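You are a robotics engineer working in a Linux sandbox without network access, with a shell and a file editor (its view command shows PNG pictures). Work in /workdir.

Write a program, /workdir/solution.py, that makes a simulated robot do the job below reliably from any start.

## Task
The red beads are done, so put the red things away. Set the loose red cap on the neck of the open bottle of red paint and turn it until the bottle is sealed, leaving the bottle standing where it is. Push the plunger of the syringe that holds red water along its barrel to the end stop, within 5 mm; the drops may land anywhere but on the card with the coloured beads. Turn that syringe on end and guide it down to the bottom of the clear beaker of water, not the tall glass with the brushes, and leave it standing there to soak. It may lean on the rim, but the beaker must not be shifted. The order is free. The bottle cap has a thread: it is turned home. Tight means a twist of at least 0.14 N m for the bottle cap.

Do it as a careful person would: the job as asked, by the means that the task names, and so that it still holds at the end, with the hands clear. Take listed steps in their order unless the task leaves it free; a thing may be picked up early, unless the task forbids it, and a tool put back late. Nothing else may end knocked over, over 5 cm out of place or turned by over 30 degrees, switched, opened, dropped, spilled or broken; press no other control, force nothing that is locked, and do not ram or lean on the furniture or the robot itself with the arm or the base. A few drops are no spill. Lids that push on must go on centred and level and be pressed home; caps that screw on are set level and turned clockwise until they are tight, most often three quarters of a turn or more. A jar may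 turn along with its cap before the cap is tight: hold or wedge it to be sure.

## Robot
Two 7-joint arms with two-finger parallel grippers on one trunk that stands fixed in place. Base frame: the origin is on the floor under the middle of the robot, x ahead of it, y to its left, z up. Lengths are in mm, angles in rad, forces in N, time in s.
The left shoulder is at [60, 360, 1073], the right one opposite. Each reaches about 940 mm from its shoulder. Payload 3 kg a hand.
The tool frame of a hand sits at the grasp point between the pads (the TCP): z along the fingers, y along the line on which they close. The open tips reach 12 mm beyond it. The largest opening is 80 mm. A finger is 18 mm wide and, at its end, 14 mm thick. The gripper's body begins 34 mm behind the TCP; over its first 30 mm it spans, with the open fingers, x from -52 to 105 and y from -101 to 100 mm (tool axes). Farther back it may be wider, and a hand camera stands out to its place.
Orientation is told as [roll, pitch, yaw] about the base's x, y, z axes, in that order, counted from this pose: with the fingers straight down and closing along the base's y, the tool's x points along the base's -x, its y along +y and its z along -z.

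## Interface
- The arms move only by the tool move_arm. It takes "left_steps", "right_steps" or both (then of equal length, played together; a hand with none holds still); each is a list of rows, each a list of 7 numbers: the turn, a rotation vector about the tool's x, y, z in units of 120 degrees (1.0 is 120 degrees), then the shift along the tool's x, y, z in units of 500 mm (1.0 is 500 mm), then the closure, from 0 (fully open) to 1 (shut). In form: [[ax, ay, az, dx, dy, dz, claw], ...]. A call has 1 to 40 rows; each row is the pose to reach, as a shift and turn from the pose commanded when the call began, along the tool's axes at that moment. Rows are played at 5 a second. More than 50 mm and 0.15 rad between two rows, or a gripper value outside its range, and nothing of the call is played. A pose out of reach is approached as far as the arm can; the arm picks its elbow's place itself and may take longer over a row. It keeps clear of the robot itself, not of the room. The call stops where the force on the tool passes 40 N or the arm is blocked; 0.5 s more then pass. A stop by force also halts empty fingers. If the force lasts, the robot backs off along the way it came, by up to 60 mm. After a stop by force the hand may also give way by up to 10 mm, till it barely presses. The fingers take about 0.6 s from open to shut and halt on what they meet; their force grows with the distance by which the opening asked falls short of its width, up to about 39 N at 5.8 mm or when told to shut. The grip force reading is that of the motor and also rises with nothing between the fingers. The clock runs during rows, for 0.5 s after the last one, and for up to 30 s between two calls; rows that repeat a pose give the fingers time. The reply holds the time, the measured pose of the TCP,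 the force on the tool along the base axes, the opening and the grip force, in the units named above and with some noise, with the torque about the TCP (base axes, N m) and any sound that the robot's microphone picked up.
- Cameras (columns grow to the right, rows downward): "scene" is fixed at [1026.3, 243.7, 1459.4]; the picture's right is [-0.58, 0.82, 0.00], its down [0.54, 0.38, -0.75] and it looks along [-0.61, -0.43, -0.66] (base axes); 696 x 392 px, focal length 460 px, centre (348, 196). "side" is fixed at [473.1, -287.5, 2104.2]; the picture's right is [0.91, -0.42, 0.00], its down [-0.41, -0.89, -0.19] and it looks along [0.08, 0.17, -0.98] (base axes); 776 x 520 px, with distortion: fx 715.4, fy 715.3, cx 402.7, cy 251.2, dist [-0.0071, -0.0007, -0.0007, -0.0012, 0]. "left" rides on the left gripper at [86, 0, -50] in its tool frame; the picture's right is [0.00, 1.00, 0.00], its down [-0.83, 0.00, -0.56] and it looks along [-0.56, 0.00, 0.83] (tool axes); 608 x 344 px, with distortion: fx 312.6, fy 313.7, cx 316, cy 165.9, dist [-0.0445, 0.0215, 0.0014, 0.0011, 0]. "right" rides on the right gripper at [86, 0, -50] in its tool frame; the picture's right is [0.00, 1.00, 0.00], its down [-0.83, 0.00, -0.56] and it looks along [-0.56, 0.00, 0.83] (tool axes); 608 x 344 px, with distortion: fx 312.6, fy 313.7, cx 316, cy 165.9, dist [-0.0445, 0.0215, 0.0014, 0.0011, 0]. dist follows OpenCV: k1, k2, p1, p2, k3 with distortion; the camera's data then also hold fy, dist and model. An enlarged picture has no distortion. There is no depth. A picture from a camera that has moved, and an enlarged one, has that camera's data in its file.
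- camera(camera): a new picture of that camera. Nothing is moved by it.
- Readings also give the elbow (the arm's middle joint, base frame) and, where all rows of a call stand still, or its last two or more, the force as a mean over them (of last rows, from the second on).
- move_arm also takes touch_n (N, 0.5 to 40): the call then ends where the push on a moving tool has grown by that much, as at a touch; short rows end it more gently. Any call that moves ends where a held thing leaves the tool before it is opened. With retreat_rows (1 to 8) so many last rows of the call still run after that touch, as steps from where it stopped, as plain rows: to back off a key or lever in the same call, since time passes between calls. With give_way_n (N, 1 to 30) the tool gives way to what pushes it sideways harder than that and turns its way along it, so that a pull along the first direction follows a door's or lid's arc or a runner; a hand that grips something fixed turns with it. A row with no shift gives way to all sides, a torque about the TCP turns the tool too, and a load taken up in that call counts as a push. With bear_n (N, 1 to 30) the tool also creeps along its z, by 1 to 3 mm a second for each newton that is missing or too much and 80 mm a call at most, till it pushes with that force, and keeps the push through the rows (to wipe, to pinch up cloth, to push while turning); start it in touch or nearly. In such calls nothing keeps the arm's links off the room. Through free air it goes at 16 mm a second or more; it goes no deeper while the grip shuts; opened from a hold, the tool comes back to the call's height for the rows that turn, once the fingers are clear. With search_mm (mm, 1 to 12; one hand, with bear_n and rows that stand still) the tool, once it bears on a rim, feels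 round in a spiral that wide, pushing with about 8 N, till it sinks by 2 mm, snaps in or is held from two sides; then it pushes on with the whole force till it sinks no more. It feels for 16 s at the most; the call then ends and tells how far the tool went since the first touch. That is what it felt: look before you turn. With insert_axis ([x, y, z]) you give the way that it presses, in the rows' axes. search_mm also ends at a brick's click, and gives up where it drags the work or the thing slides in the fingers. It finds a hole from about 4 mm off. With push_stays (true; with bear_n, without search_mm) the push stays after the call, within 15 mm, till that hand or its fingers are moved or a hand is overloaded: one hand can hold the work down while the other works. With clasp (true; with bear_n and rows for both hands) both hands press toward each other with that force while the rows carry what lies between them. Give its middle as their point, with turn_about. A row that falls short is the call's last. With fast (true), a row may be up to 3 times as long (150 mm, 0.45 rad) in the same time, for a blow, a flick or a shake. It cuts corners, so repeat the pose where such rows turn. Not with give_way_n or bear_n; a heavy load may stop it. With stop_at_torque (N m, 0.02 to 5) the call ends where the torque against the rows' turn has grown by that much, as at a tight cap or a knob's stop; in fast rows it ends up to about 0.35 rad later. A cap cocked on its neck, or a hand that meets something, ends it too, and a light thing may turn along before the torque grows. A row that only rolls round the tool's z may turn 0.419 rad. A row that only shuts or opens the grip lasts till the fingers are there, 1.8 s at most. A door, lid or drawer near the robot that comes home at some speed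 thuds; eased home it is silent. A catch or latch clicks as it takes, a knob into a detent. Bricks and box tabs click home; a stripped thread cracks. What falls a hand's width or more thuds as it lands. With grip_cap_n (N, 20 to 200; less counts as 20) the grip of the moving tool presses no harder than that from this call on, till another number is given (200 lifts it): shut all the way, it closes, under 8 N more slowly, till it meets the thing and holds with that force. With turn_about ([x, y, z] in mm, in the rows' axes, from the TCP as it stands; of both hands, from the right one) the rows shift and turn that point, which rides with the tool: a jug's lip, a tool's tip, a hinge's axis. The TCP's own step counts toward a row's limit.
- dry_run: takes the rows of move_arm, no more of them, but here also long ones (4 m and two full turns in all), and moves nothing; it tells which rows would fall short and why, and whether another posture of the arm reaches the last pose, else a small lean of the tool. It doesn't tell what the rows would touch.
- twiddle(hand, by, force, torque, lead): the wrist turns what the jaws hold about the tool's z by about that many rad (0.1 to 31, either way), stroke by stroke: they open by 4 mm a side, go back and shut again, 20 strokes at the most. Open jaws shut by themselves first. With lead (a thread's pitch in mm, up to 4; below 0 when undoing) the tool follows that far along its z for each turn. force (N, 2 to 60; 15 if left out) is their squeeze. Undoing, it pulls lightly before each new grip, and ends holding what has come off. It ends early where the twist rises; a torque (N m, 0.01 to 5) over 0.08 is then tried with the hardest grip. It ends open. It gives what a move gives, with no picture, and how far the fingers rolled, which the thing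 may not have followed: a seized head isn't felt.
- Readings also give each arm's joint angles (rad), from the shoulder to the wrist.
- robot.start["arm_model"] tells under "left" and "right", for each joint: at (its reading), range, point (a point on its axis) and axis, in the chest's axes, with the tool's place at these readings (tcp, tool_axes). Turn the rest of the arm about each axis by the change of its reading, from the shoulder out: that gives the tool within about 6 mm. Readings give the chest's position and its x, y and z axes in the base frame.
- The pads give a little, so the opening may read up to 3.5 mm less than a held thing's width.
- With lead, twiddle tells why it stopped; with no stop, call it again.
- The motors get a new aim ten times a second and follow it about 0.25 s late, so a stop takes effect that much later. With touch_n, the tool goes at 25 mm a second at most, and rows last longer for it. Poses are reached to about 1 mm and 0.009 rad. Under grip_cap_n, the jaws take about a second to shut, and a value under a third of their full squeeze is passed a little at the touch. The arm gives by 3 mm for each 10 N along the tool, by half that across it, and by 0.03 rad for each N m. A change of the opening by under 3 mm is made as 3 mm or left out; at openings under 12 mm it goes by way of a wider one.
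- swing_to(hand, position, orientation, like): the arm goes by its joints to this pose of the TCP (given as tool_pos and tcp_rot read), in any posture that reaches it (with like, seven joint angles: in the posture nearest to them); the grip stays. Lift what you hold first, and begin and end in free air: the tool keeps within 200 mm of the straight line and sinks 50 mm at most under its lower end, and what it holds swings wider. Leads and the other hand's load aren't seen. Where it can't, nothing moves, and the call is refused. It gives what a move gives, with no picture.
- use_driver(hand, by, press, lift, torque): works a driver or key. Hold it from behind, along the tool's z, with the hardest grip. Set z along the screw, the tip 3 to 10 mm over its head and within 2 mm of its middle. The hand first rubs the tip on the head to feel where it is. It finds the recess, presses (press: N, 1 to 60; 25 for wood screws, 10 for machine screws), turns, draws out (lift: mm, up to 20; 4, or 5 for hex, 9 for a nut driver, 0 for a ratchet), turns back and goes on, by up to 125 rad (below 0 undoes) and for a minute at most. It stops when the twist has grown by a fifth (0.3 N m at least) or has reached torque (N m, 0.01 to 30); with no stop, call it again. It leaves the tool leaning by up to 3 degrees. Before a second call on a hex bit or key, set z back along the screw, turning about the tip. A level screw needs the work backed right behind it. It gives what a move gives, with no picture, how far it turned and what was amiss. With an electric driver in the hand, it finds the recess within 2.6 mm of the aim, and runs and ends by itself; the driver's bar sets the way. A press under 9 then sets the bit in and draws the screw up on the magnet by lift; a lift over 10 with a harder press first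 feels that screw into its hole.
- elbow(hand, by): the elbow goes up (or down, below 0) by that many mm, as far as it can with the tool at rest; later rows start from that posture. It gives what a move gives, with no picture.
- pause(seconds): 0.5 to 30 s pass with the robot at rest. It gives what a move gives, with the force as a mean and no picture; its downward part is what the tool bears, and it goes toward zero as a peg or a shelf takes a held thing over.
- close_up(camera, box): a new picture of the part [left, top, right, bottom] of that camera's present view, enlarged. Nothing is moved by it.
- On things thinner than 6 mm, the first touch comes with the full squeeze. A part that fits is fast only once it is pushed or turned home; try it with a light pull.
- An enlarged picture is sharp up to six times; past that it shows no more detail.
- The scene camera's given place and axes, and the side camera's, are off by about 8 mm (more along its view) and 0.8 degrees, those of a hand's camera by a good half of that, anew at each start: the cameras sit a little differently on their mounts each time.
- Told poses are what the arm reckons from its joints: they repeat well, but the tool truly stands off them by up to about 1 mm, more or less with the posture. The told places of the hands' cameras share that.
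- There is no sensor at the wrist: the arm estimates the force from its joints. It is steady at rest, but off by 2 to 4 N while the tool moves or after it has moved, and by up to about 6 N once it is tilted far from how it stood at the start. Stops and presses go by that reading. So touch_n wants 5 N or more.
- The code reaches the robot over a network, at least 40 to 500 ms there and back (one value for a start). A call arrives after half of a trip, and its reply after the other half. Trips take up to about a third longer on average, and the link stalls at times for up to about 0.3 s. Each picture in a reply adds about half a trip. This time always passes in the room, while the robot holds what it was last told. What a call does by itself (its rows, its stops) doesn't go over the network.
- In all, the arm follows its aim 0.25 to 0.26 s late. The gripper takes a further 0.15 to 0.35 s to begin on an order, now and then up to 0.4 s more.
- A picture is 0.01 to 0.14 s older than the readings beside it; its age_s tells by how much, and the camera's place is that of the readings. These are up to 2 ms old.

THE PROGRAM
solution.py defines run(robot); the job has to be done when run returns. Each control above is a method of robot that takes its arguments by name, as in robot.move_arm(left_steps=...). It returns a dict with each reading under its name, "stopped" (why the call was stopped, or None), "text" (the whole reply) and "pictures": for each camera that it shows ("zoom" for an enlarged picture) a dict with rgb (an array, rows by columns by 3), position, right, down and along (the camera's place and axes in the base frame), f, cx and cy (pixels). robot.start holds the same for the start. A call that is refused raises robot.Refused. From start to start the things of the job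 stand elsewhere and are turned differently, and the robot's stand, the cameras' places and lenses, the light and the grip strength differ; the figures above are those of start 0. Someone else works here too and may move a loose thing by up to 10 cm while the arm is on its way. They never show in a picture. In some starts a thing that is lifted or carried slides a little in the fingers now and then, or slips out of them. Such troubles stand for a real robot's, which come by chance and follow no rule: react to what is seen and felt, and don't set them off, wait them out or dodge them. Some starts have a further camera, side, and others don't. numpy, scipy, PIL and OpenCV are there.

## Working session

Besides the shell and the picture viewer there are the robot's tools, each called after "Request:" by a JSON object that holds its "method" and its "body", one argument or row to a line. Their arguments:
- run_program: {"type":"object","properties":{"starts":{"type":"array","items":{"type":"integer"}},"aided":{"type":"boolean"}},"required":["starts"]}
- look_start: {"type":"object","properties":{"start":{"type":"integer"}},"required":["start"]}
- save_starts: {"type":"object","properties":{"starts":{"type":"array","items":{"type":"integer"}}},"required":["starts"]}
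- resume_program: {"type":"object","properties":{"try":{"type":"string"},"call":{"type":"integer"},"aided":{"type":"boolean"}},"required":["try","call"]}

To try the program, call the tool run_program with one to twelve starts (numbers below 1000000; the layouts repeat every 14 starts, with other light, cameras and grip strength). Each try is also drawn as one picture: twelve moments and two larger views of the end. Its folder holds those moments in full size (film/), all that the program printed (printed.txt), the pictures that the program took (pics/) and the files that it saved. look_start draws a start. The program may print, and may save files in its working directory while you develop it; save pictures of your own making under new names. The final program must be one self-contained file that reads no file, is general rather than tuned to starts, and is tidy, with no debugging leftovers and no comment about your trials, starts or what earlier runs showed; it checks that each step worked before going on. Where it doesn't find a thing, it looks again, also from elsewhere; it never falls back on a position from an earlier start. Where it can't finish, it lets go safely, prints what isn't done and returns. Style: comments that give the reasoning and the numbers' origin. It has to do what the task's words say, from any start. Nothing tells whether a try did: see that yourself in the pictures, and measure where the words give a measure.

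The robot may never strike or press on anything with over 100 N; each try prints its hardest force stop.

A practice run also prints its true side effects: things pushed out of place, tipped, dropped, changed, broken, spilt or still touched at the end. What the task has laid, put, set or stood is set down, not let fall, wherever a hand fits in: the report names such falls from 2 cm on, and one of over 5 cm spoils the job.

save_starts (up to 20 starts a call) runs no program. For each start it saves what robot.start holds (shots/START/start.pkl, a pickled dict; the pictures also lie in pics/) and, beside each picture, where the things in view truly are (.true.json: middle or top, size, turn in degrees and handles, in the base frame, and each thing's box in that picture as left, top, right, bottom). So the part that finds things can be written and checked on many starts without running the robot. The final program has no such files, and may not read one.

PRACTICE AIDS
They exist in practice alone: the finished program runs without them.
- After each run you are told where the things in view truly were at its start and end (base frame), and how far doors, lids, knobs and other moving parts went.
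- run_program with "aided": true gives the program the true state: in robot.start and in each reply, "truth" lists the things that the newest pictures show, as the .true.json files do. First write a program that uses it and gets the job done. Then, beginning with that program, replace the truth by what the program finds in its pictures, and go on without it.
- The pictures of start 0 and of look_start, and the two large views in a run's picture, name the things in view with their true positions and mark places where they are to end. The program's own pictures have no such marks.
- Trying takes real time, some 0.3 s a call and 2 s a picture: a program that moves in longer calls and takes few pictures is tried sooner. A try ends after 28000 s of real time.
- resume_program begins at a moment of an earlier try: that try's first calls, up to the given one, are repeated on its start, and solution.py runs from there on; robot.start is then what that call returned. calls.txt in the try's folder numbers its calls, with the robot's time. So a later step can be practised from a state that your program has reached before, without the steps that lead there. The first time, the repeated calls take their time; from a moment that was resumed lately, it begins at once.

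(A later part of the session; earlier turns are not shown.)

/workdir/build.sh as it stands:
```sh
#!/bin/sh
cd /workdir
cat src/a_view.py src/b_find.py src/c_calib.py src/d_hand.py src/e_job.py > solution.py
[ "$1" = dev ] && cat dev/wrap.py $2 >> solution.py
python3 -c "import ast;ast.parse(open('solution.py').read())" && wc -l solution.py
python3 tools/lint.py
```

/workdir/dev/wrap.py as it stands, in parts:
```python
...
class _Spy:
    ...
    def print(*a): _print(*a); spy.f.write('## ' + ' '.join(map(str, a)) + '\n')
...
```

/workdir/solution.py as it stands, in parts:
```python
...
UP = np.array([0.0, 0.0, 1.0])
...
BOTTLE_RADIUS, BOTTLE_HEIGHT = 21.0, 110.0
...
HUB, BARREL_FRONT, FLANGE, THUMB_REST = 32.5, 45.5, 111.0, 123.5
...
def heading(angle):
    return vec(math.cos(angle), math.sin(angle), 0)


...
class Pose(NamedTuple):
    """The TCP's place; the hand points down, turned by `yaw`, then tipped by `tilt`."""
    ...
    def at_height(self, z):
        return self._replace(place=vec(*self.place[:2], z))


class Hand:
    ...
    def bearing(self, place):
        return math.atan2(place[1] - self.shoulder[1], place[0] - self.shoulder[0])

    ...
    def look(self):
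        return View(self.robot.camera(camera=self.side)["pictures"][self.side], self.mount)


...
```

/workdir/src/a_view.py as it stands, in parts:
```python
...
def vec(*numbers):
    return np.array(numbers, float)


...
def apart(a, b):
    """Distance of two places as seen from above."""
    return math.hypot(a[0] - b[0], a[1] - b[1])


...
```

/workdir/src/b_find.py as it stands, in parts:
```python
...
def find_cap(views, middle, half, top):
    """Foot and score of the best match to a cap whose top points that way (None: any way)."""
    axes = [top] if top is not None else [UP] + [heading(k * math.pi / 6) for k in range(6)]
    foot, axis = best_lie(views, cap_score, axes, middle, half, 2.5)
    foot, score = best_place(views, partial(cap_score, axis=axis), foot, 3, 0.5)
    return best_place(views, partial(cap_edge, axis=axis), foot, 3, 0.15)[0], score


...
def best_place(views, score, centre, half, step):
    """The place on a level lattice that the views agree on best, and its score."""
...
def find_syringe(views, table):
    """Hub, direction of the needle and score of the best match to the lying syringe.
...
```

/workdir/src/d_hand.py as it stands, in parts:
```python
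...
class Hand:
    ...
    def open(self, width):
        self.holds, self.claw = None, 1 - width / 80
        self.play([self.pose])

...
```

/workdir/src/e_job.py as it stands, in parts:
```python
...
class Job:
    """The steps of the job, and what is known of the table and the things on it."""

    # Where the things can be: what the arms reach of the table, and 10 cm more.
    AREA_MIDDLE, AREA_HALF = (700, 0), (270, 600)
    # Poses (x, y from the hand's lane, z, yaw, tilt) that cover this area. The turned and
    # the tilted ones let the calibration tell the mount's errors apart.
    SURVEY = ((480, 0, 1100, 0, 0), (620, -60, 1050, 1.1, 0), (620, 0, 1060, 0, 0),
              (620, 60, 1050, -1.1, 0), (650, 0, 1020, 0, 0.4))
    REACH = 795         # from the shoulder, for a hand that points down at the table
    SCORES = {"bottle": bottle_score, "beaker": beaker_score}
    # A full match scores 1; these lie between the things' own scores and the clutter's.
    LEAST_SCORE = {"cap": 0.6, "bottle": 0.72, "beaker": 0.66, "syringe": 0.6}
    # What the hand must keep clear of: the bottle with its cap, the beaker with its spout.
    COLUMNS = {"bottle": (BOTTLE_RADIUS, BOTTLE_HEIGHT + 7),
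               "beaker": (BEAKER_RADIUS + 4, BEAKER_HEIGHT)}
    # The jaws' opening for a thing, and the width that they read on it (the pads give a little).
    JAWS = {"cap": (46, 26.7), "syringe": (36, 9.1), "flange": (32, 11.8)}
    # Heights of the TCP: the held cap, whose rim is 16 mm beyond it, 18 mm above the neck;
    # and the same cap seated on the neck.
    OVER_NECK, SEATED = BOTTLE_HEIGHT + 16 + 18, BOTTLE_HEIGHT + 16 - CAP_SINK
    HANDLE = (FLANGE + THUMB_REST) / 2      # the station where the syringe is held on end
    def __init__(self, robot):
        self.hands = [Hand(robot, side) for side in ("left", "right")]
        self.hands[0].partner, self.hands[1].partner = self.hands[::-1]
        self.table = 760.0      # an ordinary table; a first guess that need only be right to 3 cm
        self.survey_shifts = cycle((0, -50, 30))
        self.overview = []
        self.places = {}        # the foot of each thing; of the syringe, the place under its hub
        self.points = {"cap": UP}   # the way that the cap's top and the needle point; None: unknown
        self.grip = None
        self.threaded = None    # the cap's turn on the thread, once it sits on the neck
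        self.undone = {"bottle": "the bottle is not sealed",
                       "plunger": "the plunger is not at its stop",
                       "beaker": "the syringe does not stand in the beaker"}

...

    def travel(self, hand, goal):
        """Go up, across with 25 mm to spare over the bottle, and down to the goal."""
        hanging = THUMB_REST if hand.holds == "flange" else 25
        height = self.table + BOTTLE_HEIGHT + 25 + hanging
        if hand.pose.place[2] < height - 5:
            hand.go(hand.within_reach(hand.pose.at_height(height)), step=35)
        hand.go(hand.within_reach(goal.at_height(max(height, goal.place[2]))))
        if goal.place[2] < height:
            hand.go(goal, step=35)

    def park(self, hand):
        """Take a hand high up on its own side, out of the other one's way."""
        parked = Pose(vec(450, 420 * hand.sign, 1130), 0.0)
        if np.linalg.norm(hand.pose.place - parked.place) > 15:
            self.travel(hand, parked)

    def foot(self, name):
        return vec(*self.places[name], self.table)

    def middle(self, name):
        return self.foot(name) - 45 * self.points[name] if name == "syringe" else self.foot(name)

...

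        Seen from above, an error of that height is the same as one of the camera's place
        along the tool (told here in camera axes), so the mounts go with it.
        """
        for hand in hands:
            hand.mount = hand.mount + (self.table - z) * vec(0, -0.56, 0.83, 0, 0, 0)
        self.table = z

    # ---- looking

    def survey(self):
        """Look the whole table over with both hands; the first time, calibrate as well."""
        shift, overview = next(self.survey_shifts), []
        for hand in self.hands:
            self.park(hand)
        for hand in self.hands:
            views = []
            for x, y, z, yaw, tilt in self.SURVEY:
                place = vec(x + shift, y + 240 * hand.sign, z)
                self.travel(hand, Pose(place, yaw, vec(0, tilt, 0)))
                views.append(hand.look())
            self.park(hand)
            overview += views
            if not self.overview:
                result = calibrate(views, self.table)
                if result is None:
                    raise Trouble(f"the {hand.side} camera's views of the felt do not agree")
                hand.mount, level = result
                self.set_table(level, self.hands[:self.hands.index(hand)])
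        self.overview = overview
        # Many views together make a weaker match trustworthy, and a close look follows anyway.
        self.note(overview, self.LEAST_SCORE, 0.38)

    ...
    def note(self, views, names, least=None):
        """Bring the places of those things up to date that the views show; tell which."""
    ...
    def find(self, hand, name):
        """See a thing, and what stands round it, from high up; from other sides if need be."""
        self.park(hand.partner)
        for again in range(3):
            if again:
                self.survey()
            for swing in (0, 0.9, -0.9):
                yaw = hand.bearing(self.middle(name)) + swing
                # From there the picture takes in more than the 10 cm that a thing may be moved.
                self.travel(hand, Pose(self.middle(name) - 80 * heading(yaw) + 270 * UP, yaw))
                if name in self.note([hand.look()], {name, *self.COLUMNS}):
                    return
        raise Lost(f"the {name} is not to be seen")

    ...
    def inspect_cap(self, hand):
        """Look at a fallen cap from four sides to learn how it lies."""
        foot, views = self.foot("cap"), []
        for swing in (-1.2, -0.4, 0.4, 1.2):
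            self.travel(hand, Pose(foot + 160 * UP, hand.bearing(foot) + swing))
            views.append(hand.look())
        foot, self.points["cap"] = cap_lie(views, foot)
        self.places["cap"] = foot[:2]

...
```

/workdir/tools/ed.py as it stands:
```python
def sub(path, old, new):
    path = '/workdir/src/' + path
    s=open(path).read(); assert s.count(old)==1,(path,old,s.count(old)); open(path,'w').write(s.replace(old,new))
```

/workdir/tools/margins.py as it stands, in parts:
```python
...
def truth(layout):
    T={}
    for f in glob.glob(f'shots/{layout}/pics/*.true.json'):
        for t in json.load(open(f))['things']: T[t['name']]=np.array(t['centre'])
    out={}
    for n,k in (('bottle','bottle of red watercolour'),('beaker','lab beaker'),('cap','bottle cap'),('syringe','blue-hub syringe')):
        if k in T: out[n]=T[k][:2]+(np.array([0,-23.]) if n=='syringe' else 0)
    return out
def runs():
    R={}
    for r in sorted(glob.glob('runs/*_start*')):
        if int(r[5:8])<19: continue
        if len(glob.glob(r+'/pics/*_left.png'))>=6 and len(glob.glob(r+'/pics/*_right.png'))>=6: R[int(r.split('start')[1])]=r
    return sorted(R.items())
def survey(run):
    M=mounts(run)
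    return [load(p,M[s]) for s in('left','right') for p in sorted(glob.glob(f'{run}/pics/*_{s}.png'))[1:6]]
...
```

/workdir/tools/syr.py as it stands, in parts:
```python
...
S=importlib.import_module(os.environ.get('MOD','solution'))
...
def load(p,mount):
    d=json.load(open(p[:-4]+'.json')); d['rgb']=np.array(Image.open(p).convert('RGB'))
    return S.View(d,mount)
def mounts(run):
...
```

```bash
cd /workdir && cat > tools/margins2.py <<'E'
"""Scores in the looks of find(), 270 mm above the table."""
import sys,glob,json,os,numpy as np
sys.path.insert(0,'tools'); sys.path.insert(0,'.')
from syr import S,load,mounts
from margins import truth,runs
from multiprocessing import Pool
def one(a):
    st,run=a; M=mounts(run); T=truth(st%14); area=(S.vec(700,0,760),(270,600)); s=f'{st:5d}'
    skip={p for side in('left','right') for p in sorted(glob.glob(f'{run}/pics/*_{side}.png'))[:6]}
    for p in sorted(glob.glob(run+'/pics/*.png')):
        side=p.split('_')[-1][:-4]
        if p in skip or side not in M: continue
        d=json.load(open(p[:-4]+'.json'))
        if abs(d['position'][2]-1080)>6 or abs(d['along'][2]+.83)>.02: continue
        h=np.array(d['along'][:2]); h/=np.linalg.norm(h); aim=np.array(d['position'][:2])+166*h
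        n=min(T,key=lambda n:S.apart(aim,T[n]+(np.array([0,45]) if n=='syringe' else 0)))
        dist=S.apart(aim,T[n]+(np.array([0,45]) if n=='syringe' else 0))
        if dist>15: continue
        v=[load(p,M[side])]
        if n=='syringe': q,_,sc=S.find_syringe(v,760.)
        elif n=='cap': q,sc=S.find_cap(v,*area,S.UP)
        else:
            f=S.Job.SCORES[n]; q,_=S.best_place(v,f,*area,2.5); q,sc=S.best_place(v,f,q,3,.5)
        off='' if q is not None and S.apart(q,T[n])<8 else '*'
        s+=f' {n[:3]} {sc:.2f}{off}'
    return s
if __name__=='__main__':
    with Pool(2) as P:
        for l in P.imap(one,runs()): print(l,flush=True)
E
OMP_NUM_THREADS=1 timeout 570 python3 tools/margins2.py 2>&1 | tee view/margins2.txt
```

```text
   10 cap 0.95 syr 1.00 bea 0.91
   21 cap 0.98 syr 0.84 bea 0.89
   27 cap 0.98 bot 0.93 bot 0.89 bot 0.96 bot 0.94 bot 0.89 bot 0.97 bot 0.93 bot 0.92 bot 0.97 syr 0.95 bea 0.87
   30 cap 0.92 bot 0.83 bot 0.82 bot 0.92 bot 0.88 bot 0.77 bot 0.89 bot 0.81 bot 0.75 bot 0.89 syr 0.91 bea 0.82
   31
   32
   33
   34
   35 cap 0.94 syr 0.89 bea 0.79
   36 bot 1.00 cap 0.99 syr 1.00 bea 0.84
   37 bot 0.99 cap 0.98 bot 0.98 bot 0.99 syr 0.97 bea 0.86
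   38 cap 0.99 syr 0.92 bea 0.85
   39 cap 0.71 syr 0.79 bea 0.95
   40 cap 0.99 syr 0.96 bea 0.84
   41
   42 bot 0.98 cap 0.97 bot 0.97 bot 0.97 syr 0.89 bea 0.88
   43 bot 0.92 cap 0.99 bot 0.91 cap 1.00* syr 0.98 bea 0.90
   44 bot 0.91 cap 0.99 bot 0.81 syr 0.94
   45 bot 0.94 cap 0.74 syr 0.78 bea 0.88
   46 bot 0.88 cap 0.95 syr 0.56 syr 0.75
   47 bot 0.97 cap 0.94 syr 0.91
   48 bot 0.93 cap 1.00 bot 0.80 syr 0.71 bea 0.91
   51 bot 0.98 cap 1.00 syr 0.87
   53 bot 0.96 cap 0.91 bot 0.92 bot 0.93 bot 0.94 syr 0.82
   54 bot 0.98 cap 0.97 bot 0.99 syr 0.76
   55 bot 0.93 cap 0.98 bot 0.91 bot 0.92 bot 0.92 bot 0.94 bot 0.93 syr 1.02 bea 0.84
   56 bot 0.92 cap 0.90 syr 0.74
   62 bot 0.97 cap 0.78 syr 0.81
   63 bot 0.82 cap 0.92 syr 0.62
   67 bot 0.97 cap 0.98 syr 0.94
   68 bot 0.98 cap 0.99 syr 0.93
   69 bot 0.95 cap 0.98 syr 0.73
   70 bot 0.95 cap 0.94 syr 0.82
   71 bot 0.90 cap 1.00 syr 0.90
   76 bot 0.97 cap 1.00 bot 0.97 cap 1.00 syr 1.03
   77 bot 0.85 cap 0.99 syr 0.80
 1008 bot 0.96 cap 0.95 bot 0.96 cap 0.96 syr 0.80
 1009 bot 0.92 cap 0.87 syr 0.93
 1010 bot 0.91 cap 0.94 syr 0.80
 1011 bot 0.99 cap 0.95 syr 0.93
 1012 bot 0.98 cap 0.90 syr 0.89
 1013 bot 0.97 cap 0.97 syr 0.71
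 1014 bot 0.97 cap 1.00 syr 0.95
 1015 bot 0.78 cap 0.91 syr 0.56 syr 0.67
 1016 bot 0.96 cap 0.97 syr 0.76
 1017 bot 0.97 cap 0.99 bot 0.97 syr 0.88
 1018 bot 0.94 cap 0.97 syr 0.81
 1019 bot 0.91 cap 0.94 syr 0.67
 1020 bot 0.97 cap 0.97 syr 0.94
 1021 bot 0.96 cap 0.99 syr 0.81
 1022 bot 0.92 cap 0.96 syr 0.50 syr 0.65
 1023 bot 0.90 cap 0.99 syr 0.79
 1024 bot 0.86 cap 0.87 syr 0.68
 1025 bot 0.89 cap 0.93 syr 0.69
 1026 bot 0.97 cap 0.85 syr 0.94
 1027 bot 0.97 cap 1.00 syr 0.82
 1028 bot 0.96 cap 0.98 syr 0.78
 1029 bot 0.86 cap 0.87 syr 1.01
 1030 bot 0.97 cap 1.00 syr 0.91
 1031 bot 0.86 cap 0.97 syr 0.49 syr 0.59 syr 0.00* syr 0.43 syr 0.60
```

```bash
cd /workdir && mkdir -p old/src_032 && cp src/*.py solution.py old/src_032/ && PYTHONPATH=tools python3 - <<'E'
from ed import sub
sub('e_job.py','''              (620, 60, 1050, -1.1, 0), (650, 0, 1020, 0, 0.4))
''','''              (620, 60, 1050, -1.1, 0), (650, 0, 1020, 0, 0.4))
    # Looks at one thing: turn against the arm's bearing, distance before the thing, height.
    # The high ones take in more than the 10 cm that it may be moved; the low one is for a
    # dim or soft picture, in which the syringe's small hub fades.
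    LOOKS = ((0, 80, 270), (0.9, 80, 270), (0, 25, 170), (-0.9, 80, 270))
''')
sub('e_job.py','''        self.survey_shifts = cycle((0, -50, 30))
''','''        self.survey_shifts = cycle(((0, 0, 0), (-50, 0, -60), (30, 0, 0)))
''')
sub('e_job.py','''    def travel(self, hand, goal):
        """Go up, across with 25 mm to spare over the bottle, and down to the goal."""
        hanging = THUMB_REST if hand.holds == "flange" else 25
        height = self.table + BOTTLE_HEIGHT + 25 + hanging
        if hand''','''    def safe_height(self, hand):
        """The TCP's height at which what the hand holds has 25 mm to spare over the bottle."""
        return self.table + BOTTLE_HEIGHT + 25 + (THUMB_REST if hand.holds == "flange" else 25)

    def travel(self, hand, goal):
        """Go up, across at a safe height, and down to the goal."""
        height = self.safe_height(hand)
        if hand''')
sub('e_job.py','''    # ---- looking

''','''    # ---- looking

    def look_from(self, hand, pose):
        """The view from a pose, or from as much higher as is safe."""
        self.travel(hand, pose.at_height(max(pose.place[2], self.safe_height(hand))))
        return hand.look()

''')
sub('e_job.py','''                place = vec(x + shift, y + 240 * hand.sign, z)
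                self.travel(hand, Pose(place, yaw, vec(0, tilt, 0)))
                views.append(hand.look())
''','''                place = vec(x, y + 240 * hand.sign, z) + shift
                views.append(self.look_from(hand, Pose(place, yaw, vec(0, tilt, 0))))
''')
sub('e_job.py','''        """See a thing, and what stands round it, from high up; from other sides if need be."""
''','''        """See a thing, and what stands round it; from other places if need be."""
''')
sub('e_job.py','''            for swing in (0, 0.9, -0.9):
                yaw = hand.bearing(self.middle(name)) + swing
                # From there the picture takes in more than the 10 cm that a thing may be moved.
                self.travel(hand, Pose(self.middle(name) - 80 * heading(yaw) + 270 * UP, yaw))
                if name in self.note([hand.look()], {name, *self.COLUMNS}):
''','''            for swing, before, height in self.LOOKS:
                yaw = hand.bearing(self.middle(name)) + swing
                pose = Pose(self.middle(name) - before * heading(yaw) + height * UP, yaw)
                if name in self.note([self.look_from(hand, pose)], {name, *self.COLUMNS}):
''')
sub('e_job.py','''        foot, views = self.foot("cap"), []
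        for swing in (-1.2, -0.4, 0.4, 1.2):
            self.travel(hand, Pose(foot + 160 * UP, hand.bearing(foot) + swing))
            views.append(hand.look())
''','''        foot = self.foot("cap")
        views = [self.look_from(hand, Pose(foot + 160 * UP, hand.bearing(foot) + swing))
                 for swing in (-1.2, -0.4, 0.4, 1.2)]
''')
E
./build.sh; diff old/src_032/e_job.py src/e_job.py; ls dev; cat dev/wrap.py | head -80
```

```text
1418 solution.py
undefined set() set() unused set() long []
20a21,24
>     # Looks at one thing: turn against the arm's bearing, distance before the thing, height.
>     # The high ones take in more than the 10 cm that it may be moved; the low one is for a
>     # dim or soft picture, in which the syringe's small hub fades.
>     LOOKS = ((0, 80, 270), (0.9, 80, 270), (0, 25, 170), (-0.9, 80, 270))
39c43
<         self.survey_shifts = cycle((0, -50, 30))
---
>         self.survey_shifts = cycle(((0, 0, 0), (-50, 0, -60), (30, 0, 0)))
50a55,58
>     def safe_height(self, hand):
>         """The TCP's height at which what the hand holds has 25 mm to spare over the bottle."""
>         return self.table + BOTTLE_HEIGHT + 25 + (THUMB_REST if hand.holds == "flange" else 25)
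> 
52,54c60,61
<         """Go up, across with 25 mm to spare over the bottle, and down to the goal."""
<         hanging = THUMB_REST if hand.holds == "flange" else 25
<         height = self.table + BOTTLE_HEIGHT + 25 + hanging
---
>         """Go up, across at a safe height, and down to the goal."""
>         height = self.safe_height(hand)
91a99,103
>     def look_from(self, hand, pose):
>         """The view from a pose, or from as much higher as is safe."""
>         self.travel(hand, pose.at_height(max(pose.place[2], self.safe_height(hand))))
>         return hand.look()
> 
100,102c112,113
<                 place = vec(x + shift, y + 240 * hand.sign, z)
<                 self.travel(hand, Pose(place, yaw, vec(0, tilt, 0)))
<                 views.append(hand.look())
---
>                 place = vec(x, y + 240 * hand.sign, z) + shift
>                 views.append(self.look_from(hand, Pose(place, yaw, vec(0, tilt, 0))))
147c158
<         """See a thing, and what stands round it, from high up; from other sides if need be."""
---
>         """See a thing, and what stands round it; from other places if need be."""
152c163
<             for swing in (0, 0.9, -0.9):
---
>             for swing, before, height in self.LOOKS:
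154,156c165,166
<                 # From there the picture takes in more than the 10 cm that a thing may be moved.
<                 self.travel(hand, Pose(self.middle(name) - 80 * heading(yaw) + 270 * UP, yaw))
<                 if name in self.note([hand.look()], {name, *self.COLUMNS}):
---
>                 pose = Pose(self.middle(name) - before * heading(yaw) + height * UP, yaw)
>                 if name in self.note([self.look_from(hand, pose)], {name, *self.COLUMNS}):
177,180c187,189
<         foot, views = self.foot("cap"), []
<         for swing in (-1.2, -0.4, 0.4, 1.2):
<             self.travel(hand, Pose(foot + 160 * UP, hand.bearing(foot) + swing))
<             views.append(hand.look())
---
>         foot = self.foot("cap")
>         views = [self.look_from(hand, Pose(foot + 160 * UP, hand.bearing(foot) + swing))
>                  for swing in (-1.2, -0.4, 0.4, 1.2)]
base0.py
cal.pkl
e1.py
e2.py
e3.py
e4.py
e5.py
e6.py
e7.py
t_cal.py
t_cal2.py
t_cal3.py
t_cal4.py
t_cap1.py
t_cap2.py
t_det.py
t_det2.py
t_det3.py
t_feat.py
t_free.py
t_hub.py
t_inhand.py
t_inhand2.py
t_label.py
t_label2.py
t_prof.py
t_room.py
t_side_view.py
t_top.py
t_trim.py
wrap.py
x_all.py
x_cal.py
x_drop.py
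x_dry.py
x_hook.py
x_more.py
x_side.py
x_syr.py
x_torque.py
x_wob.py


# ---- development only: log every call
import sys as _sys, traceback as _tb, pickle as _pk
_run = run
_NAMES = {'bottle cap': 'cap', 'bottle of red watercolour': 'bot', 'blue-hub syringe': 'syr', 'blue-hub syringe plunger': 'plu', 'lab beaker': 'bea'}
class _Spy:
    def __init__(s, r):
        s.r = r; s.start = r.start; s.Refused = r.Refused; s.f = open('log.txt', 'w'); s.n = 0; s.T = {}; s.last = r.start; s.shots = []
    def where(s):
        return '>'.join(f.name for f in _tb.extract_stack() if f.name not in ('run', '<module>', 'call', 'where', 'play', '<genexpr>', 'go', '<lambda>', 'attempt') and f.filename == _tb.extract_stack()[-1].filename)
    def __getattr__(s, name):
        def call(**kw):
            L = getattr(s.r, name)(**kw); s.n += 1
            h = kw.get('camera') or ('left' if 'left_steps' in kw else 'right')
            tr = ''
            for t in L.get('truth') or []:
                k = _NAMES.get(t['name'])
                if k:
                    v = (t['now'],) if k == 'plu' else (*[int(x) for x in t['centre']], int(t['yaw']), t['tilt'])
                    if s.T.get(k) != v: s.T[k] = v; tr += f' {k}{v}'.replace(', ', ',')
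            if name == 'camera':
                line = f'cam {h}'
                s.shots.append(dict(n=s.n, h=h, where=s.where(), pic=L['pictures'][h], T=dict(s.T), pos=s.last.get(h + '_tool_pos'), rot=s.last.get(h + '_tcp_rot'),
                                    mount=[x.mount for x in _JOB[0].hands if x.side == h][0], table=_JOB[0].table))
            elif name in ('move_arm', 'pause'):
                s.last = L
                o = {k: v for k, v in kw.items() if not k.endswith('steps')}
                ex = ' | '.join(l for l in L['text'].split('\n') if not l.startswith(('left_', 'right_', 'chest', 'time', 'left joints', 'right joints', 'truth')))
                line = f"{h[0]} {L[h+'_tool_pos']} {L[h+'_tcp_rot']} F{L[h+'_force']} Tz{L[h+'_wrist_torque'][2]} w{L[h+'_grip_width']} {o or ''} {L['stopped'] or ''} {ex[:200] if 'as was asked' not in ex else ''}".replace(', ', ',')
            else: line = name + ' ' + str(L.get('text'))[:200]
            s.f.write(f"{s.n} t{L.get('time')} {s.where()} {line}{tr}\n"); s.f.flush()
            return L
        return call
_JOB = []
_init = Job.__init__
def _init2(self, robot): _JOB.append(self); _init(self, robot)
Job.__init__ = _init2
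_print = print
def run(robot):
    global print
    spy = _Spy(robot)
    def print(*a): _print(*a); spy.f.write('## ' + ' '.join(map(str, a)) + '\n')
    try: _run(spy)
    finally:
        _pk.dump(spy.shots, open('shots.pkl', 'wb')); spy.f.close()
```

```bash
cd /workdir && cat > dev/x_low.py <<'E'


Job.LOOKS = (Job.LOOKS[2],) + Job.LOOKS
_note = Job.note
def _note2(self, views, names, least=None):
    seen = _note(self, views, names, least)
    if len(views) > 1 or 'find' in [f.name for f in _tb.extract_stack()]:
        extra = f' syringe {find_syringe(views, self.table)[2]:.2f}' if 'syringe' in names else ''
        print('look z', [round(v.position[2]) for v in views][:5], 'sought', sorted(names), 'seen', seen, extra)
    return seen
Job.note = _note2
_soak, _stand = Job.soak_syringe, Job.stand_in_beaker
def _soak2(self):
    self.survey(); _soak(self)
def _stand2(self, hand):
    next(self.survey_shifts); next(self.survey_shifts)
    self.park(hand.partner); self.survey(); self.find(hand, 'beaker'); _stand(self, hand)
Job.soak_syringe, Job.stand_in_beaker = _soak2, _stand2
E
./build.sh dev dev/x_low.py
```

```text
1482 solution.py
undefined set() set() unused set() long []
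```

Request:
{"method": "run_program", "body": {
  "starts": [1031,1026,1022,1015],
  "aided": true
}}

```text
start 1031: the program ran to its end; ended at 386 s after 260 calls; force stops 0; side effects: none; picture: runs/033_start1031/film.png
truly, at the start (base frame, mm): bottle of red watercolour middle [640.0, -289.0, 815.0], turned -30.0 degrees; blue-hub syringe plunger middle [650.0, -94.0, 767.0], slid to 30.6 (shut 0.0, open 53.0); blue-hub syringe middle [650.0, -156.0, 765.0], turned 0.0 degrees; lab beaker middle [616.0, 133.0, 807.0], turned -80.0 degrees; bottle cap middle [570.0, -250.0, 768.0], turned -90.0 degrees
truly, at the end (base frame, mm): bottle of red watercolour middle [642.0, -288.0, 815.0], turned -31.0 degrees; blue-hub syringe plunger middle [591.0, 140.0, 851.0], slid to 0.9 (shut 0.0, open 53.0); blue-hub syringe middle [598.0, 139.0, 819.0], turned -24.0 degrees; lab beaker middle [616.0, 133.0, 807.0], turned -80.0 degrees; bottle cap middle [642.0, -288.0, 866.0], turned -66.0 degrees
truly, parts that move: blue-hub syringe plunger slides from 0 (shut) to 53 (open) mm: 30.6 at the start, -0 to 30.6 on the way, 0.9 at the end; green-hub syringe plunger slides from 0 (shut) to 53 (open) mm: -0 at the start, -0 to -0 on the way, -0 at the end; yellow-hub syringe plunger slides from 0 (shut) to 53 (open) mm: 25.5 at the start, 25.5 to 25.5 on the way, 25.5 at the end
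look z [1147, 1097, 1106, 1095, 1095] sought ['beaker', 'bottle', 'cap', 'syringe'] seen ['beaker', 'bottle', 'cap', 'syringe']  syringe 0.58
look z [980] sought ['beaker', 'bottle'] seen ['bottle'] 
look z [982] sought ['beaker', 'bottle', 'cap'] seen ['cap'] 
look z [981] sought ['beaker', 'bottle', 'cap'] seen ['cap'] 
The cap is tight after 263 degrees.
look z [1086, 1035, 1046, 1036, 1035] sought ['beaker', 'bottle', 'cap', 'syringe'] seen ['beaker', 'bottle', 'syringe']  syringe 0.67
look z [979] sought ['beaker', 'bottle', 'syringe'] seen ['syringe']  syringe 0.90
The plunger meets its stop +0.6 mm from where it is due.
look z [1085, 1064, 1064, 1063, 1092] sought ['beaker', 'bottle', 'cap', 'syringe'] seen ['beaker', 'bottle']  syringe 0.24
look z [1063] sought ['beaker', 'bottle'] seen ['beaker']

start 1026: the program ran to its end; ended at 348 s after 234 calls; force stops 0; side effects: none; picture: runs/033_start1026/film.png
truly, at the start (base frame, mm): bottle of red watercolour middle [790.0, -318.0, 815.0], turned 109.0 degrees; blue-hub syringe plunger middle [750.0, 6.0, 767.0], slid to 30.6 (shut 0.0, open 53.0); blue-hub syringe middle [750.0, -56.0, 765.0], turned 0.0 degrees; lab beaker middle [772.0, 360.0, 807.0], turned -81.0 degrees; bottle cap middle [670.0, -150.0, 768.0], turned -90.0 degrees
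truly, at the end (base frame, mm): bottle of red watercolour middle [789.0, -318.0, 815.0], turned 109.0 degrees; blue-hub syringe plunger middle [747.0, 359.0, 850.0], slid to 0.9 (shut 0.0, open 53.0); blue-hub syringe middle [754.0, 359.0, 819.0], turned 0.0 degrees; lab beaker middle [772.0, 360.0, 807.0], turned -81.0 degrees; bottle cap middle [789.0, -318.0, 866.0], turned -163.0 degrees
truly, parts that move: blue-hub syringe plunger slides from 0 (shut) to 53 (open) mm: 30.6 at the start, -0 to 30.6 on the way, 0.9 at the end; green-hub syringe plunger slides from 0 (shut) to 53 (open) mm: -0 at the start, -0 to -0 on the way, -0 at the end; yellow-hub syringe plunger slides from 0 (shut) to 53 (open) mm: 25.5 at the start, 25.5 to 25.5 on the way, 25.5 at the end
look z [1146, 1096, 1106, 1096, 1094] sought ['beaker', 'bottle', 'cap', 'syringe'] seen ['beaker', 'bottle', 'cap', 'syringe']  syringe 0.78
look z [985] sought ['beaker', 'bottle'] seen ['bottle'] 
look z [986] sought ['beaker', 'bottle', 'cap'] seen ['cap'] 
The cap is tight after 262 degrees.
look z [1085, 1034, 1045, 1036, 1033] sought ['beaker', 'bottle', 'cap', 'syringe'] seen ['bottle', 'syringe']  syringe 0.46
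look z [984] sought ['beaker', 'bottle', 'syringe'] seen ['syringe']  syringe 1.16
The plunger meets its stop +0.4 mm from where it is due.
look z [1084, 1062, 1062, 1063, 1091] sought ['beaker', 'bottle', 'cap', 'syringe'] seen ['beaker', 'bottle', 'syringe']  syringe 0.62
look z [1062] sought ['beaker', 'bottle'] seen ['beaker']

start 1022: the program ran to its end; ended at 375 s after 302 calls; force stops 0; side effects: none; picture: runs/033_start1022/film.png
truly, at the start (base frame, mm): bottle of red watercolour middle [626.0, -417.0, 815.0], turned 133.0 degrees; blue-hub syringe plunger middle [750.0, -44.0, 767.0], slid to 30.6 (shut 0.0, open 53.0); blue-hub syringe middle [750.0, -106.0, 765.0], turned 0.0 degrees; lab beaker middle [688.0, 85.0, 807.0], turned 160.0 degrees; bottle cap middle [670.0, -200.0, 768.0], turned -90.0 degrees; green-hub syringe plunger middle [867.0, -326.0, 766.0], slid to -0.0 (shut 0.0, open 53.0)
truly, at the end (base frame, mm): bottle of red watercolour middle [627.0, -416.0, 815.0], turned 127.0 degrees; blue-hub syringe plunger middle [663.0, 97.0, 850.0], slid to 0.5 (shut 0.0, open 53.0); blue-hub syringe middle [670.0, 93.0, 818.0], turned -23.0 degrees; lab beaker middle [688.0, 85.0, 807.0], turned 160.0 degrees; bottle cap middle [627.0, -416.0, 866.0], turned -39.0 degrees
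truly, parts that move: blue-hub syringe plunger slides from 0 (shut) to 53 (open) mm: 30.6 at the start, -0 to 30.6 on the way, 0.5 at the end; green-hub syringe plunger slides from 0 (shut) to 53 (open) mm: -0 at the start, -0 to -0 on the way, -0 at the end; yellow-hub syringe plunger slides from 0 (shut) to 53 (open) mm: 25.5 at the start, 25.5 to 25.5 on the way, 25.5 at the end
look z [1144, 1093, 1104, 1094, 1092] sought ['beaker', 'bottle', 'cap', 'syringe'] seen ['beaker', 'bottle', 'cap', 'syringe']  syringe 0.53
look z [987] sought ['beaker', 'bottle'] seen ['bottle'] 
look z [987] sought ['beaker', 'bottle', 'cap'] seen ['cap'] 
Trouble: the right hand lost its grip on the cap.
look z [986] sought ['beaker', 'bottle'] seen ['bottle'] 
look z [986] sought ['beaker', 'bottle', 'cap'] seen ['bottle', 'cap'] 
Trouble: the right hand lost its grip on the cap.
look z [987] sought ['beaker', 'bottle'] seen ['bottle'] 
look z [987] sought ['beaker', 'bottle', 'cap'] seen ['bottle', 'cap'] 
The cap is tight after 266 degrees.
look z [1082, 1031, 1041, 1032, 1030] sought ['beaker', 'bottle', 'cap', 'syringe'] seen ['beaker', 'bottle', 'syringe']  syringe 0.54
look z [987] sought ['beaker', 'bottle', 'syringe'] seen ['syringe']  syringe 0.90
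The plunger meets its stop +0.4 mm from where it is due.
look z [1079, 1058, 1058, 1058, 1087] sought ['beaker', 'bottle', 'cap', 'syringe'] seen ['beaker', 'bottle', 'syringe']  syringe 0.62
look z [1059] sought ['beaker', 'bottle'] seen ['beaker']

start 1015: the program ran to its end; ended at 366 s after 260 calls; force stops 0; side effects: none; picture: runs/033_start1015/film.png
truly, at the start (base frame, mm): bottle of red watercolour middle [563.0, -3.0, 815.0], turned 153.0 degrees; blue-hub syringe plunger middle [700.0, 6.0, 767.0], slid to 30.6 (shut 0.0, open 53.0); blue-hub syringe middle [700.0, -56.0, 765.0], turned 0.0 degrees; lab beaker middle [645.0, 124.0, 807.0], turned 66.0 degrees; bottle cap middle [620.0, -150.0, 768.0], turned -90.0 degrees; green-hub syringe middle [819.0, -244.0, 765.0], turned 176.0 degrees; green-hub syringe plunger middle [817.0, -276.0, 766.0], slid to -0.0 (shut 0.0, open 53.0)
truly, at the end (base frame, mm): bottle of red watercolour middle [565.0, -2.0, 815.0], turned 148.0 degrees; blue-hub syringe plunger middle [623.0, 137.0, 850.0], slid to 0.5 (shut 0.0, open 53.0); blue-hub syringe middle [629.0, 134.0, 819.0], turned -21.0 degrees; lab beaker middle [645.0, 124.0, 807.0], turned 66.0 degrees
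truly, parts that move: blue-hub syringe plunger slides from 0 (shut) to 53 (open) mm: 30.6 at the start, -0 to 30.6 on the way, 0.5 at the end; green-hub syringe plunger slides from 0 (shut) to 53 (open) mm: -0 at the start, -0 to -0 on the way, -0 at the end; yellow-hub syringe plunger slides from 0 (shut) to 53 (open) mm: 25.5 at the start, 25.5 to 25.5 on the way, 25.5 at the end
look z [1153, 1102, 1111, 1103, 1100] sought ['beaker', 'bottle', 'cap', 'syringe'] seen ['beaker', 'bottle', 'cap', 'syringe']  syringe 0.58
look z [986] sought ['beaker', 'bottle'] seen ['bottle'] 
look z [988] sought ['beaker', 'bottle', 'cap'] seen ['bottle', 'cap'] 
The cap is tight after 270 degrees.
look z [1092, 1041, 1052, 1040, 1040] sought ['beaker', 'bottle', 'cap', 'syringe'] seen ['beaker', 'bottle']  syringe 0.25
look z [987] sought ['beaker', 'bottle', 'syringe'] seen ['syringe']  syringe 0.98
The plunger meets its stop +0.2 mm from where it is due.
look z [1091, 1069, 1069, 1069, 1099] sought ['beaker', 'bottle', 'cap', 'syringe'] seen ['beaker', 'bottle']  syringe 0.37
look z [1070] sought ['beaker', 'bottle'] seen ['beaker', 'bottle']
```

```bash
cd /workdir && python3 tools/ev.py runs/033*; grep -n -B7 -A3 "lost its grip" runs/033_start1022/log.txt | cut -c1-260
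```

```text
033_start1015 rel 260.0 hooks 0 damp 0 bot d 2 turn -5.0 tilt 0.0 plu [0.5] syr z 819.0 bea d 0 | look z [1153, 1102, 1111, 1103, 1100] sought ['beaker', 'bottle', 'cap', 'syringe'] seen ['beaker', 'bottle', 'cap', 'syringe']  syringe 0.58 look z [986] sought ['beaker', 'bottle'] seen ['bottle'] look z [988] sought ['beaker', 'bottle', 'cap'] seen ['bottle', 'cap'] cap 270 look z [1092, 1041, 1052, 1040, 1040] sought ['beaker', 'bottle', 'cap', 'syringe'] seen ['beaker', 'bottle']  syringe 0.25 look z [987] sought ['beaker', 'bottle', 'syringe'] seen ['syringe']  syringe 0.98 plu +0.2 look z [1091, 1069, 1069, 1069, 1099] sought ['beaker', 'bottle', 'cap', 'syringe'] seen ['beaker', 'bottle']  syringe 0.37 look z [1070] sought ['beaker', 'bottle'] seen ['beaker', 'bottle']
033_start1022 rel 261.0 hooks 0 damp 0 bot d 1 turn -6.0 tilt 0.0 plu [0.5] syr z 818.0 bea d 0 | look z [1144, 1093, 1104, 1094, 1092] sought ['beaker', 'bottle', 'cap', 'syringe'] seen ['beaker', 'bottle', 'cap', 'syringe']  syringe 0.53 look z [987] sought ['beaker', 'bottle'] seen ['bottle'] look z [987] sought ['beaker', 'bottle', 'cap'] seen ['cap'] Trouble: the right hand lost its grip on the cap. look z [986] sought ['beaker', 'bottle'] seen ['bottle'] look z [986] sought ['beaker', 'bottle', 'cap'] seen ['bottle', 'cap'] [cap moved [651.0, -289.0]->[654.0, -310.0] at 85 seat_cap>sight_neck>hover>travel>send] Trouble: the right hand lost its grip on the cap. look z [987] sought ['beaker', 'bottle'] seen ['bottle'] look z [987] sought ['beaker', 'bottle', 'cap'] seen ['bottle', 'cap'] cap 266 look z [1082, 1031, 1041, 1032, 1030] sought ['beaker', 'bottle', 'cap', 'syringe'] seen ['beaker', 'bottle', 'syringe']  syringe 0.54 look z [987] sought ['beaker', 'bottle', 'syringe'] seen ['syringe']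  syringe 0.90 plu +0.4 look z [1079, 1058, 1058, 1058, 1087] sought ['beaker', 'bottle', 'cap', 'syringe'] seen ['beaker', 'bottle', 'syringe']  syringe 0.62 look z [1059] sought ['beaker', 'bottle'] seen ['beaker']
033_start1026 rel 262.0 hooks 0 damp 0 bot d 1 turn 0.0 tilt 0.0 plu [0.9] syr z 819.0 bea d 0 | look z [1146, 1096, 1106, 1096, 1094] sought ['beaker', 'bottle', 'cap', 'syringe'] seen ['beaker', 'bottle', 'cap', 'syringe']  syringe 0.78 look z [985] sought ['beaker', 'bottle'] seen ['bottle'] look z [986] sought ['beaker', 'bottle', 'cap'] seen ['cap'] cap 262 look z [1085, 1034, 1045, 1036, 1033] sought ['beaker', 'bottle', 'cap', 'syringe'] seen ['bottle', 'syringe']  syringe 0.46 look z [984] sought ['beaker', 'bottle', 'syringe'] seen ['syringe']  syringe 1.16 plu +0.4 look z [1084, 1062, 1062, 1063, 1091] sought ['beaker', 'bottle', 'cap', 'syringe'] seen ['beaker', 'bottle', 'syringe']  syringe 0.62 look z [1062] sought ['beaker', 'bottle'] seen ['beaker']
033_start1031 rel 261.0 hooks 0 damp 0 bot d 2 turn -1.0 tilt 0.0 plu [0.9] syr z 819.0 bea d 0 | look z [1147, 1097, 1106, 1095, 1095] sought ['beaker', 'bottle', 'cap', 'syringe'] seen ['beaker', 'bottle', 'cap', 'syringe']  syringe 0.58 look z [980] sought ['beaker', 'bottle'] seen ['bottle'] look z [982] sought ['beaker', 'bottle', 'cap'] seen ['cap'] look z [981] sought ['beaker', 'bottle', 'cap'] seen ['cap'] cap 263 look z [1086, 1035, 1046, 1036, 1035] sought ['beaker', 'bottle', 'cap', 'syringe'] seen ['beaker', 'bottle', 'syringe']  syringe 0.67 look z [979] sought ['beaker', 'bottle', 'syringe'] seen ['syringe']  syringe 0.90 plu +0.6 look z [1085, 1064, 1064, 1063, 1092] sought ['beaker', 'bottle', 'cap', 'syringe'] seen ['beaker', 'bottle']  syringe 0.24 look z [1063] sought ['beaker',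 'bottle'] seen ['beaker']
48-45 t61.1 close_bottle>take>pick>settle>send r [668.6,-198.8,786.7] [0.0,0.002,0.298] F[0.2,-0.3,0.0] Tz-0.08 w46.0   
49-46 t61.9 close_bottle>take>pick>settle>send r [668.8,-198.8,787.0] [0.0,0.0,0.298] F[0.4,0.1,-0.2] Tz-0.11 w46.0   
50-47 t64.5 close_bottle>take>pick>touch>send r [669.7,-199.0,771.5] [0.0,0.0,0.298] F[-0.3,-0.9,1.7] Tz0.05 w46.0 {'touch_n': 5} stopped in row 10 (right hand): the force on the tool changed by as much as was asked; the commanded pose now lies on the row's li
51-48 t65.3 close_bottle>take>pick>settle>send r [669.0,-199.4,774.3] [0.0,0.002,0.298] F[0.0,-1.2,0.0] Tz-0.14 w46.0   
52-49 t66.6 close_bottle>take>pick>grasp>shut>send r [668.9,-199.2,774.4] [0.0,0.002,0.298] F[-0.1,-1.0,0.2] Tz-0.12 w26.8    cap(670,-199,768,-90,0)
53-50 t68.2 close_bottle>seat_cap>sight_neck>hover>travel>send r [668.3,-199.3,918.2] [0.0,0.004,0.298] F[0.3,1.1,-1.6] Tz0.04 w26.8    cap(669,-199,912,-90,0)
54-51 t69.5 close_bottle>seat_cap>sight_neck>hover>travel>send r [639.0,-354.5,918.4] [0.002,-0.007,0.279] F[-0.4,1.7,-1.1] Tz-0.15 w0.0  stopped in row 4 (right hand): the held thing left the tool; the commanded pose is now the measured one heard: thud | stop
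55:## Trouble: the right hand lost its grip on the cap.
56-52 t70.5 tidy>clear_hands>send r [639.1,-354.3,948.8] [0.0,-0.005,0.278] F[-0.6,-0.2,-1.5] Tz-0.01 w0.0   
57-53 t72.4 tidy>clear_hands>park>travel>send r [449.7,-421.5,1128.7] [0.005,-0.002,0.0] F[0.1,0.4,-0.3] Tz0.04 w0.0   
58-54 t74.2 close_bottle>find>look_from>travel>send r [600.8,-413.6,929.0] [-0.002,0.003,-0.098] F[0.1,-0.1,0.2] Tz0.01 w0.0   
--
85-79 t104.1 close_bottle>take>pick>descend>send r [651.7,-288.6,820.0] [0.002,-0.002,0.806] F[-0.5,0.8,1.0] Tz0.02 w46.0   
86-80 tNone close_bottle>take>pick>look cam right
87-81 t105.2 close_bottle>take>pick>settle>send r [651.9,-287.6,786.1] [-0.007,0.0,0.798] F[-0.9,-0.2,1.2] Tz0.01 w46.0   
88-82 t107.7 close_bottle>take>pick>touch>send r [651.6,-287.5,771.8] [-0.005,0.0,0.797] F[0.3,-0.1,1.6] Tz-0.06 w46.0 {'touch_n': 5} stopped in row 10 (right hand): the force on the tool changed by as much as was asked; the commanded pose now lies on the row'
89-83 t108.5 close_bottle>take>pick>settle>send r [651.5,-287.5,775.0] [0.001,-0.002,0.806] F[-0.1,-0.3,0.4] Tz-0.1 w46.0   
90-84 t109.8 close_bottle>take>pick>grasp>shut>send r [651.4,-287.8,774.9] [0.001,-0.002,0.806] F[0.2,-0.6,0.2] Tz-0.07 w26.8    cap(651,-289,768,-77,0)
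91-85 t111.5 close_bottle>seat_cap>sight_neck>hover>travel>send r [651.5,-287.6,918.4] [0.003,-0.002,0.806] F[0.1,-0.7,-1.4] Tz-0.15 w0.0  stopped in row 5 (right hand): the held thing left the tool; the commanded pose is now the measured one stopped in row 5 
92:## Trouble: the right hand lost its grip on the cap.
93-86 t112.4 tidy>clear_hands>send r [651.3,-287.3,948.6] [0.001,-0.002,0.806] F[0.2,0.1,-1.1] Tz-0.15 w0.0   
94-87 t114.4 tidy>clear_hands>park>travel>send r [450.0,-420.0,1129.9] [0.004,0.003,-0.001] F[0.0,1.4,-0.3] Tz-0.1 w0.0   
95-88 t116.4 close_bottle>find>look_from>travel>send r [602.3,-413.9,928.2] [-0.002,0.0,-0.096] F[-1.1,0.5,0.6] Tz-0.17 w0.0   
```

```bash
cd /workdir && PYTHONPATH=tools python3 - <<'E'
from ed import sub
sub('e_job.py','''    # Looks at one thing:''','''    # Each further survey takes another lane: how far ahead, out to the side, and lower.
    LANES = ((0, 240, 0), (40, 140, 50), (-50, 260, 0))
    # Looks at one thing:''')
sub('e_job.py','''        self.survey_shifts = cycle(((0, 0, 0), (-50, 0, -60), (30, 0, 0)))
''','''        self.lanes = cycle(self.LANES)
''')
sub('e_job.py','''        shift, overview = next(self.survey_shifts), []
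''','''        (ahead, lane, lower), overview = next(self.lanes), []
''')
sub('e_job.py','''                place = vec(x, y + 240 * hand.sign, z) + shift
''','''                place = vec(x + ahead, y + lane * hand.sign, z - lower)
''')
E
sed -i 's/next(self.survey_shifts); next(self.survey_shifts)/next(self.lanes); next(self.lanes)/' dev/x_low.py
sed -i 's/    self.survey(); _soak(self)/    self.survey(); self.survey(); next(self.lanes); next(self.lanes); _soak(self)/' dev/x_low.py
cat dev/x_low.py | tail -9; ./build.sh dev dev/x_low.py; sed -n 10,30p src/e_job.py
```

```text
    return seen
Job.note = _note2
_soak, _stand = Job.soak_syringe, Job.stand_in_beaker
def _soak2(self):
    self.survey(); self.survey(); next(self.lanes); next(self.lanes); _soak(self)
def _stand2(self, hand):
    next(self.lanes); next(self.lanes)
    self.park(hand.partner); self.survey(); self.find(hand, 'beaker'); _stand(self, hand)
Job.soak_syringe, Job.stand_in_beaker = _soak2, _stand2
1484 solution.py
undefined set() set() unused set() long []


class Job:
    """The steps of the job, and what is known of the table and the things on it."""

    # Where the things can be: what the arms reach of the table, and 10 cm more.
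    AREA_MIDDLE, AREA_HALF = (700, 0), (270, 600)
    # Poses (x, y from the hand's lane, z, yaw, tilt) that cover this area. The turned and
    # the tilted ones let the calibration tell the mount's errors apart.
    SURVEY = ((480, 0, 1100, 0, 0), (620, -60, 1050, 1.1, 0), (620, 0, 1060, 0, 0),
              (620, 60, 1050, -1.1, 0), (650, 0, 1020, 0, 0.4))
    # Each further survey takes another lane: how far ahead, out to the side, and lower.
    LANES = ((0, 240, 0), (40, 140, 50), (-50, 260, 0))
    # Looks at one thing: turn against the arm's bearing, distance before the thing, height.
    # The high ones take in more than the 10 cm that it may be moved; the low one is for a
    # dim or soft picture, in which the syringe's small hub fades.
    LOOKS = ((0, 80, 270), (0.9, 80, 270), (0, 25, 170), (-0.9, 80, 270))
    REACH = 795         # from the shoulder, for a hand that points down at the table
    SCORES = {"bottle": bottle_score, "beaker": beaker_score}
    # A full match scores 1; these lie between the things' own scores and the clutter's.
    LEAST_SCORE = {"cap": 0.6, "bottle": 0.72, "beaker": 0.66, "syringe": 0.6}
```

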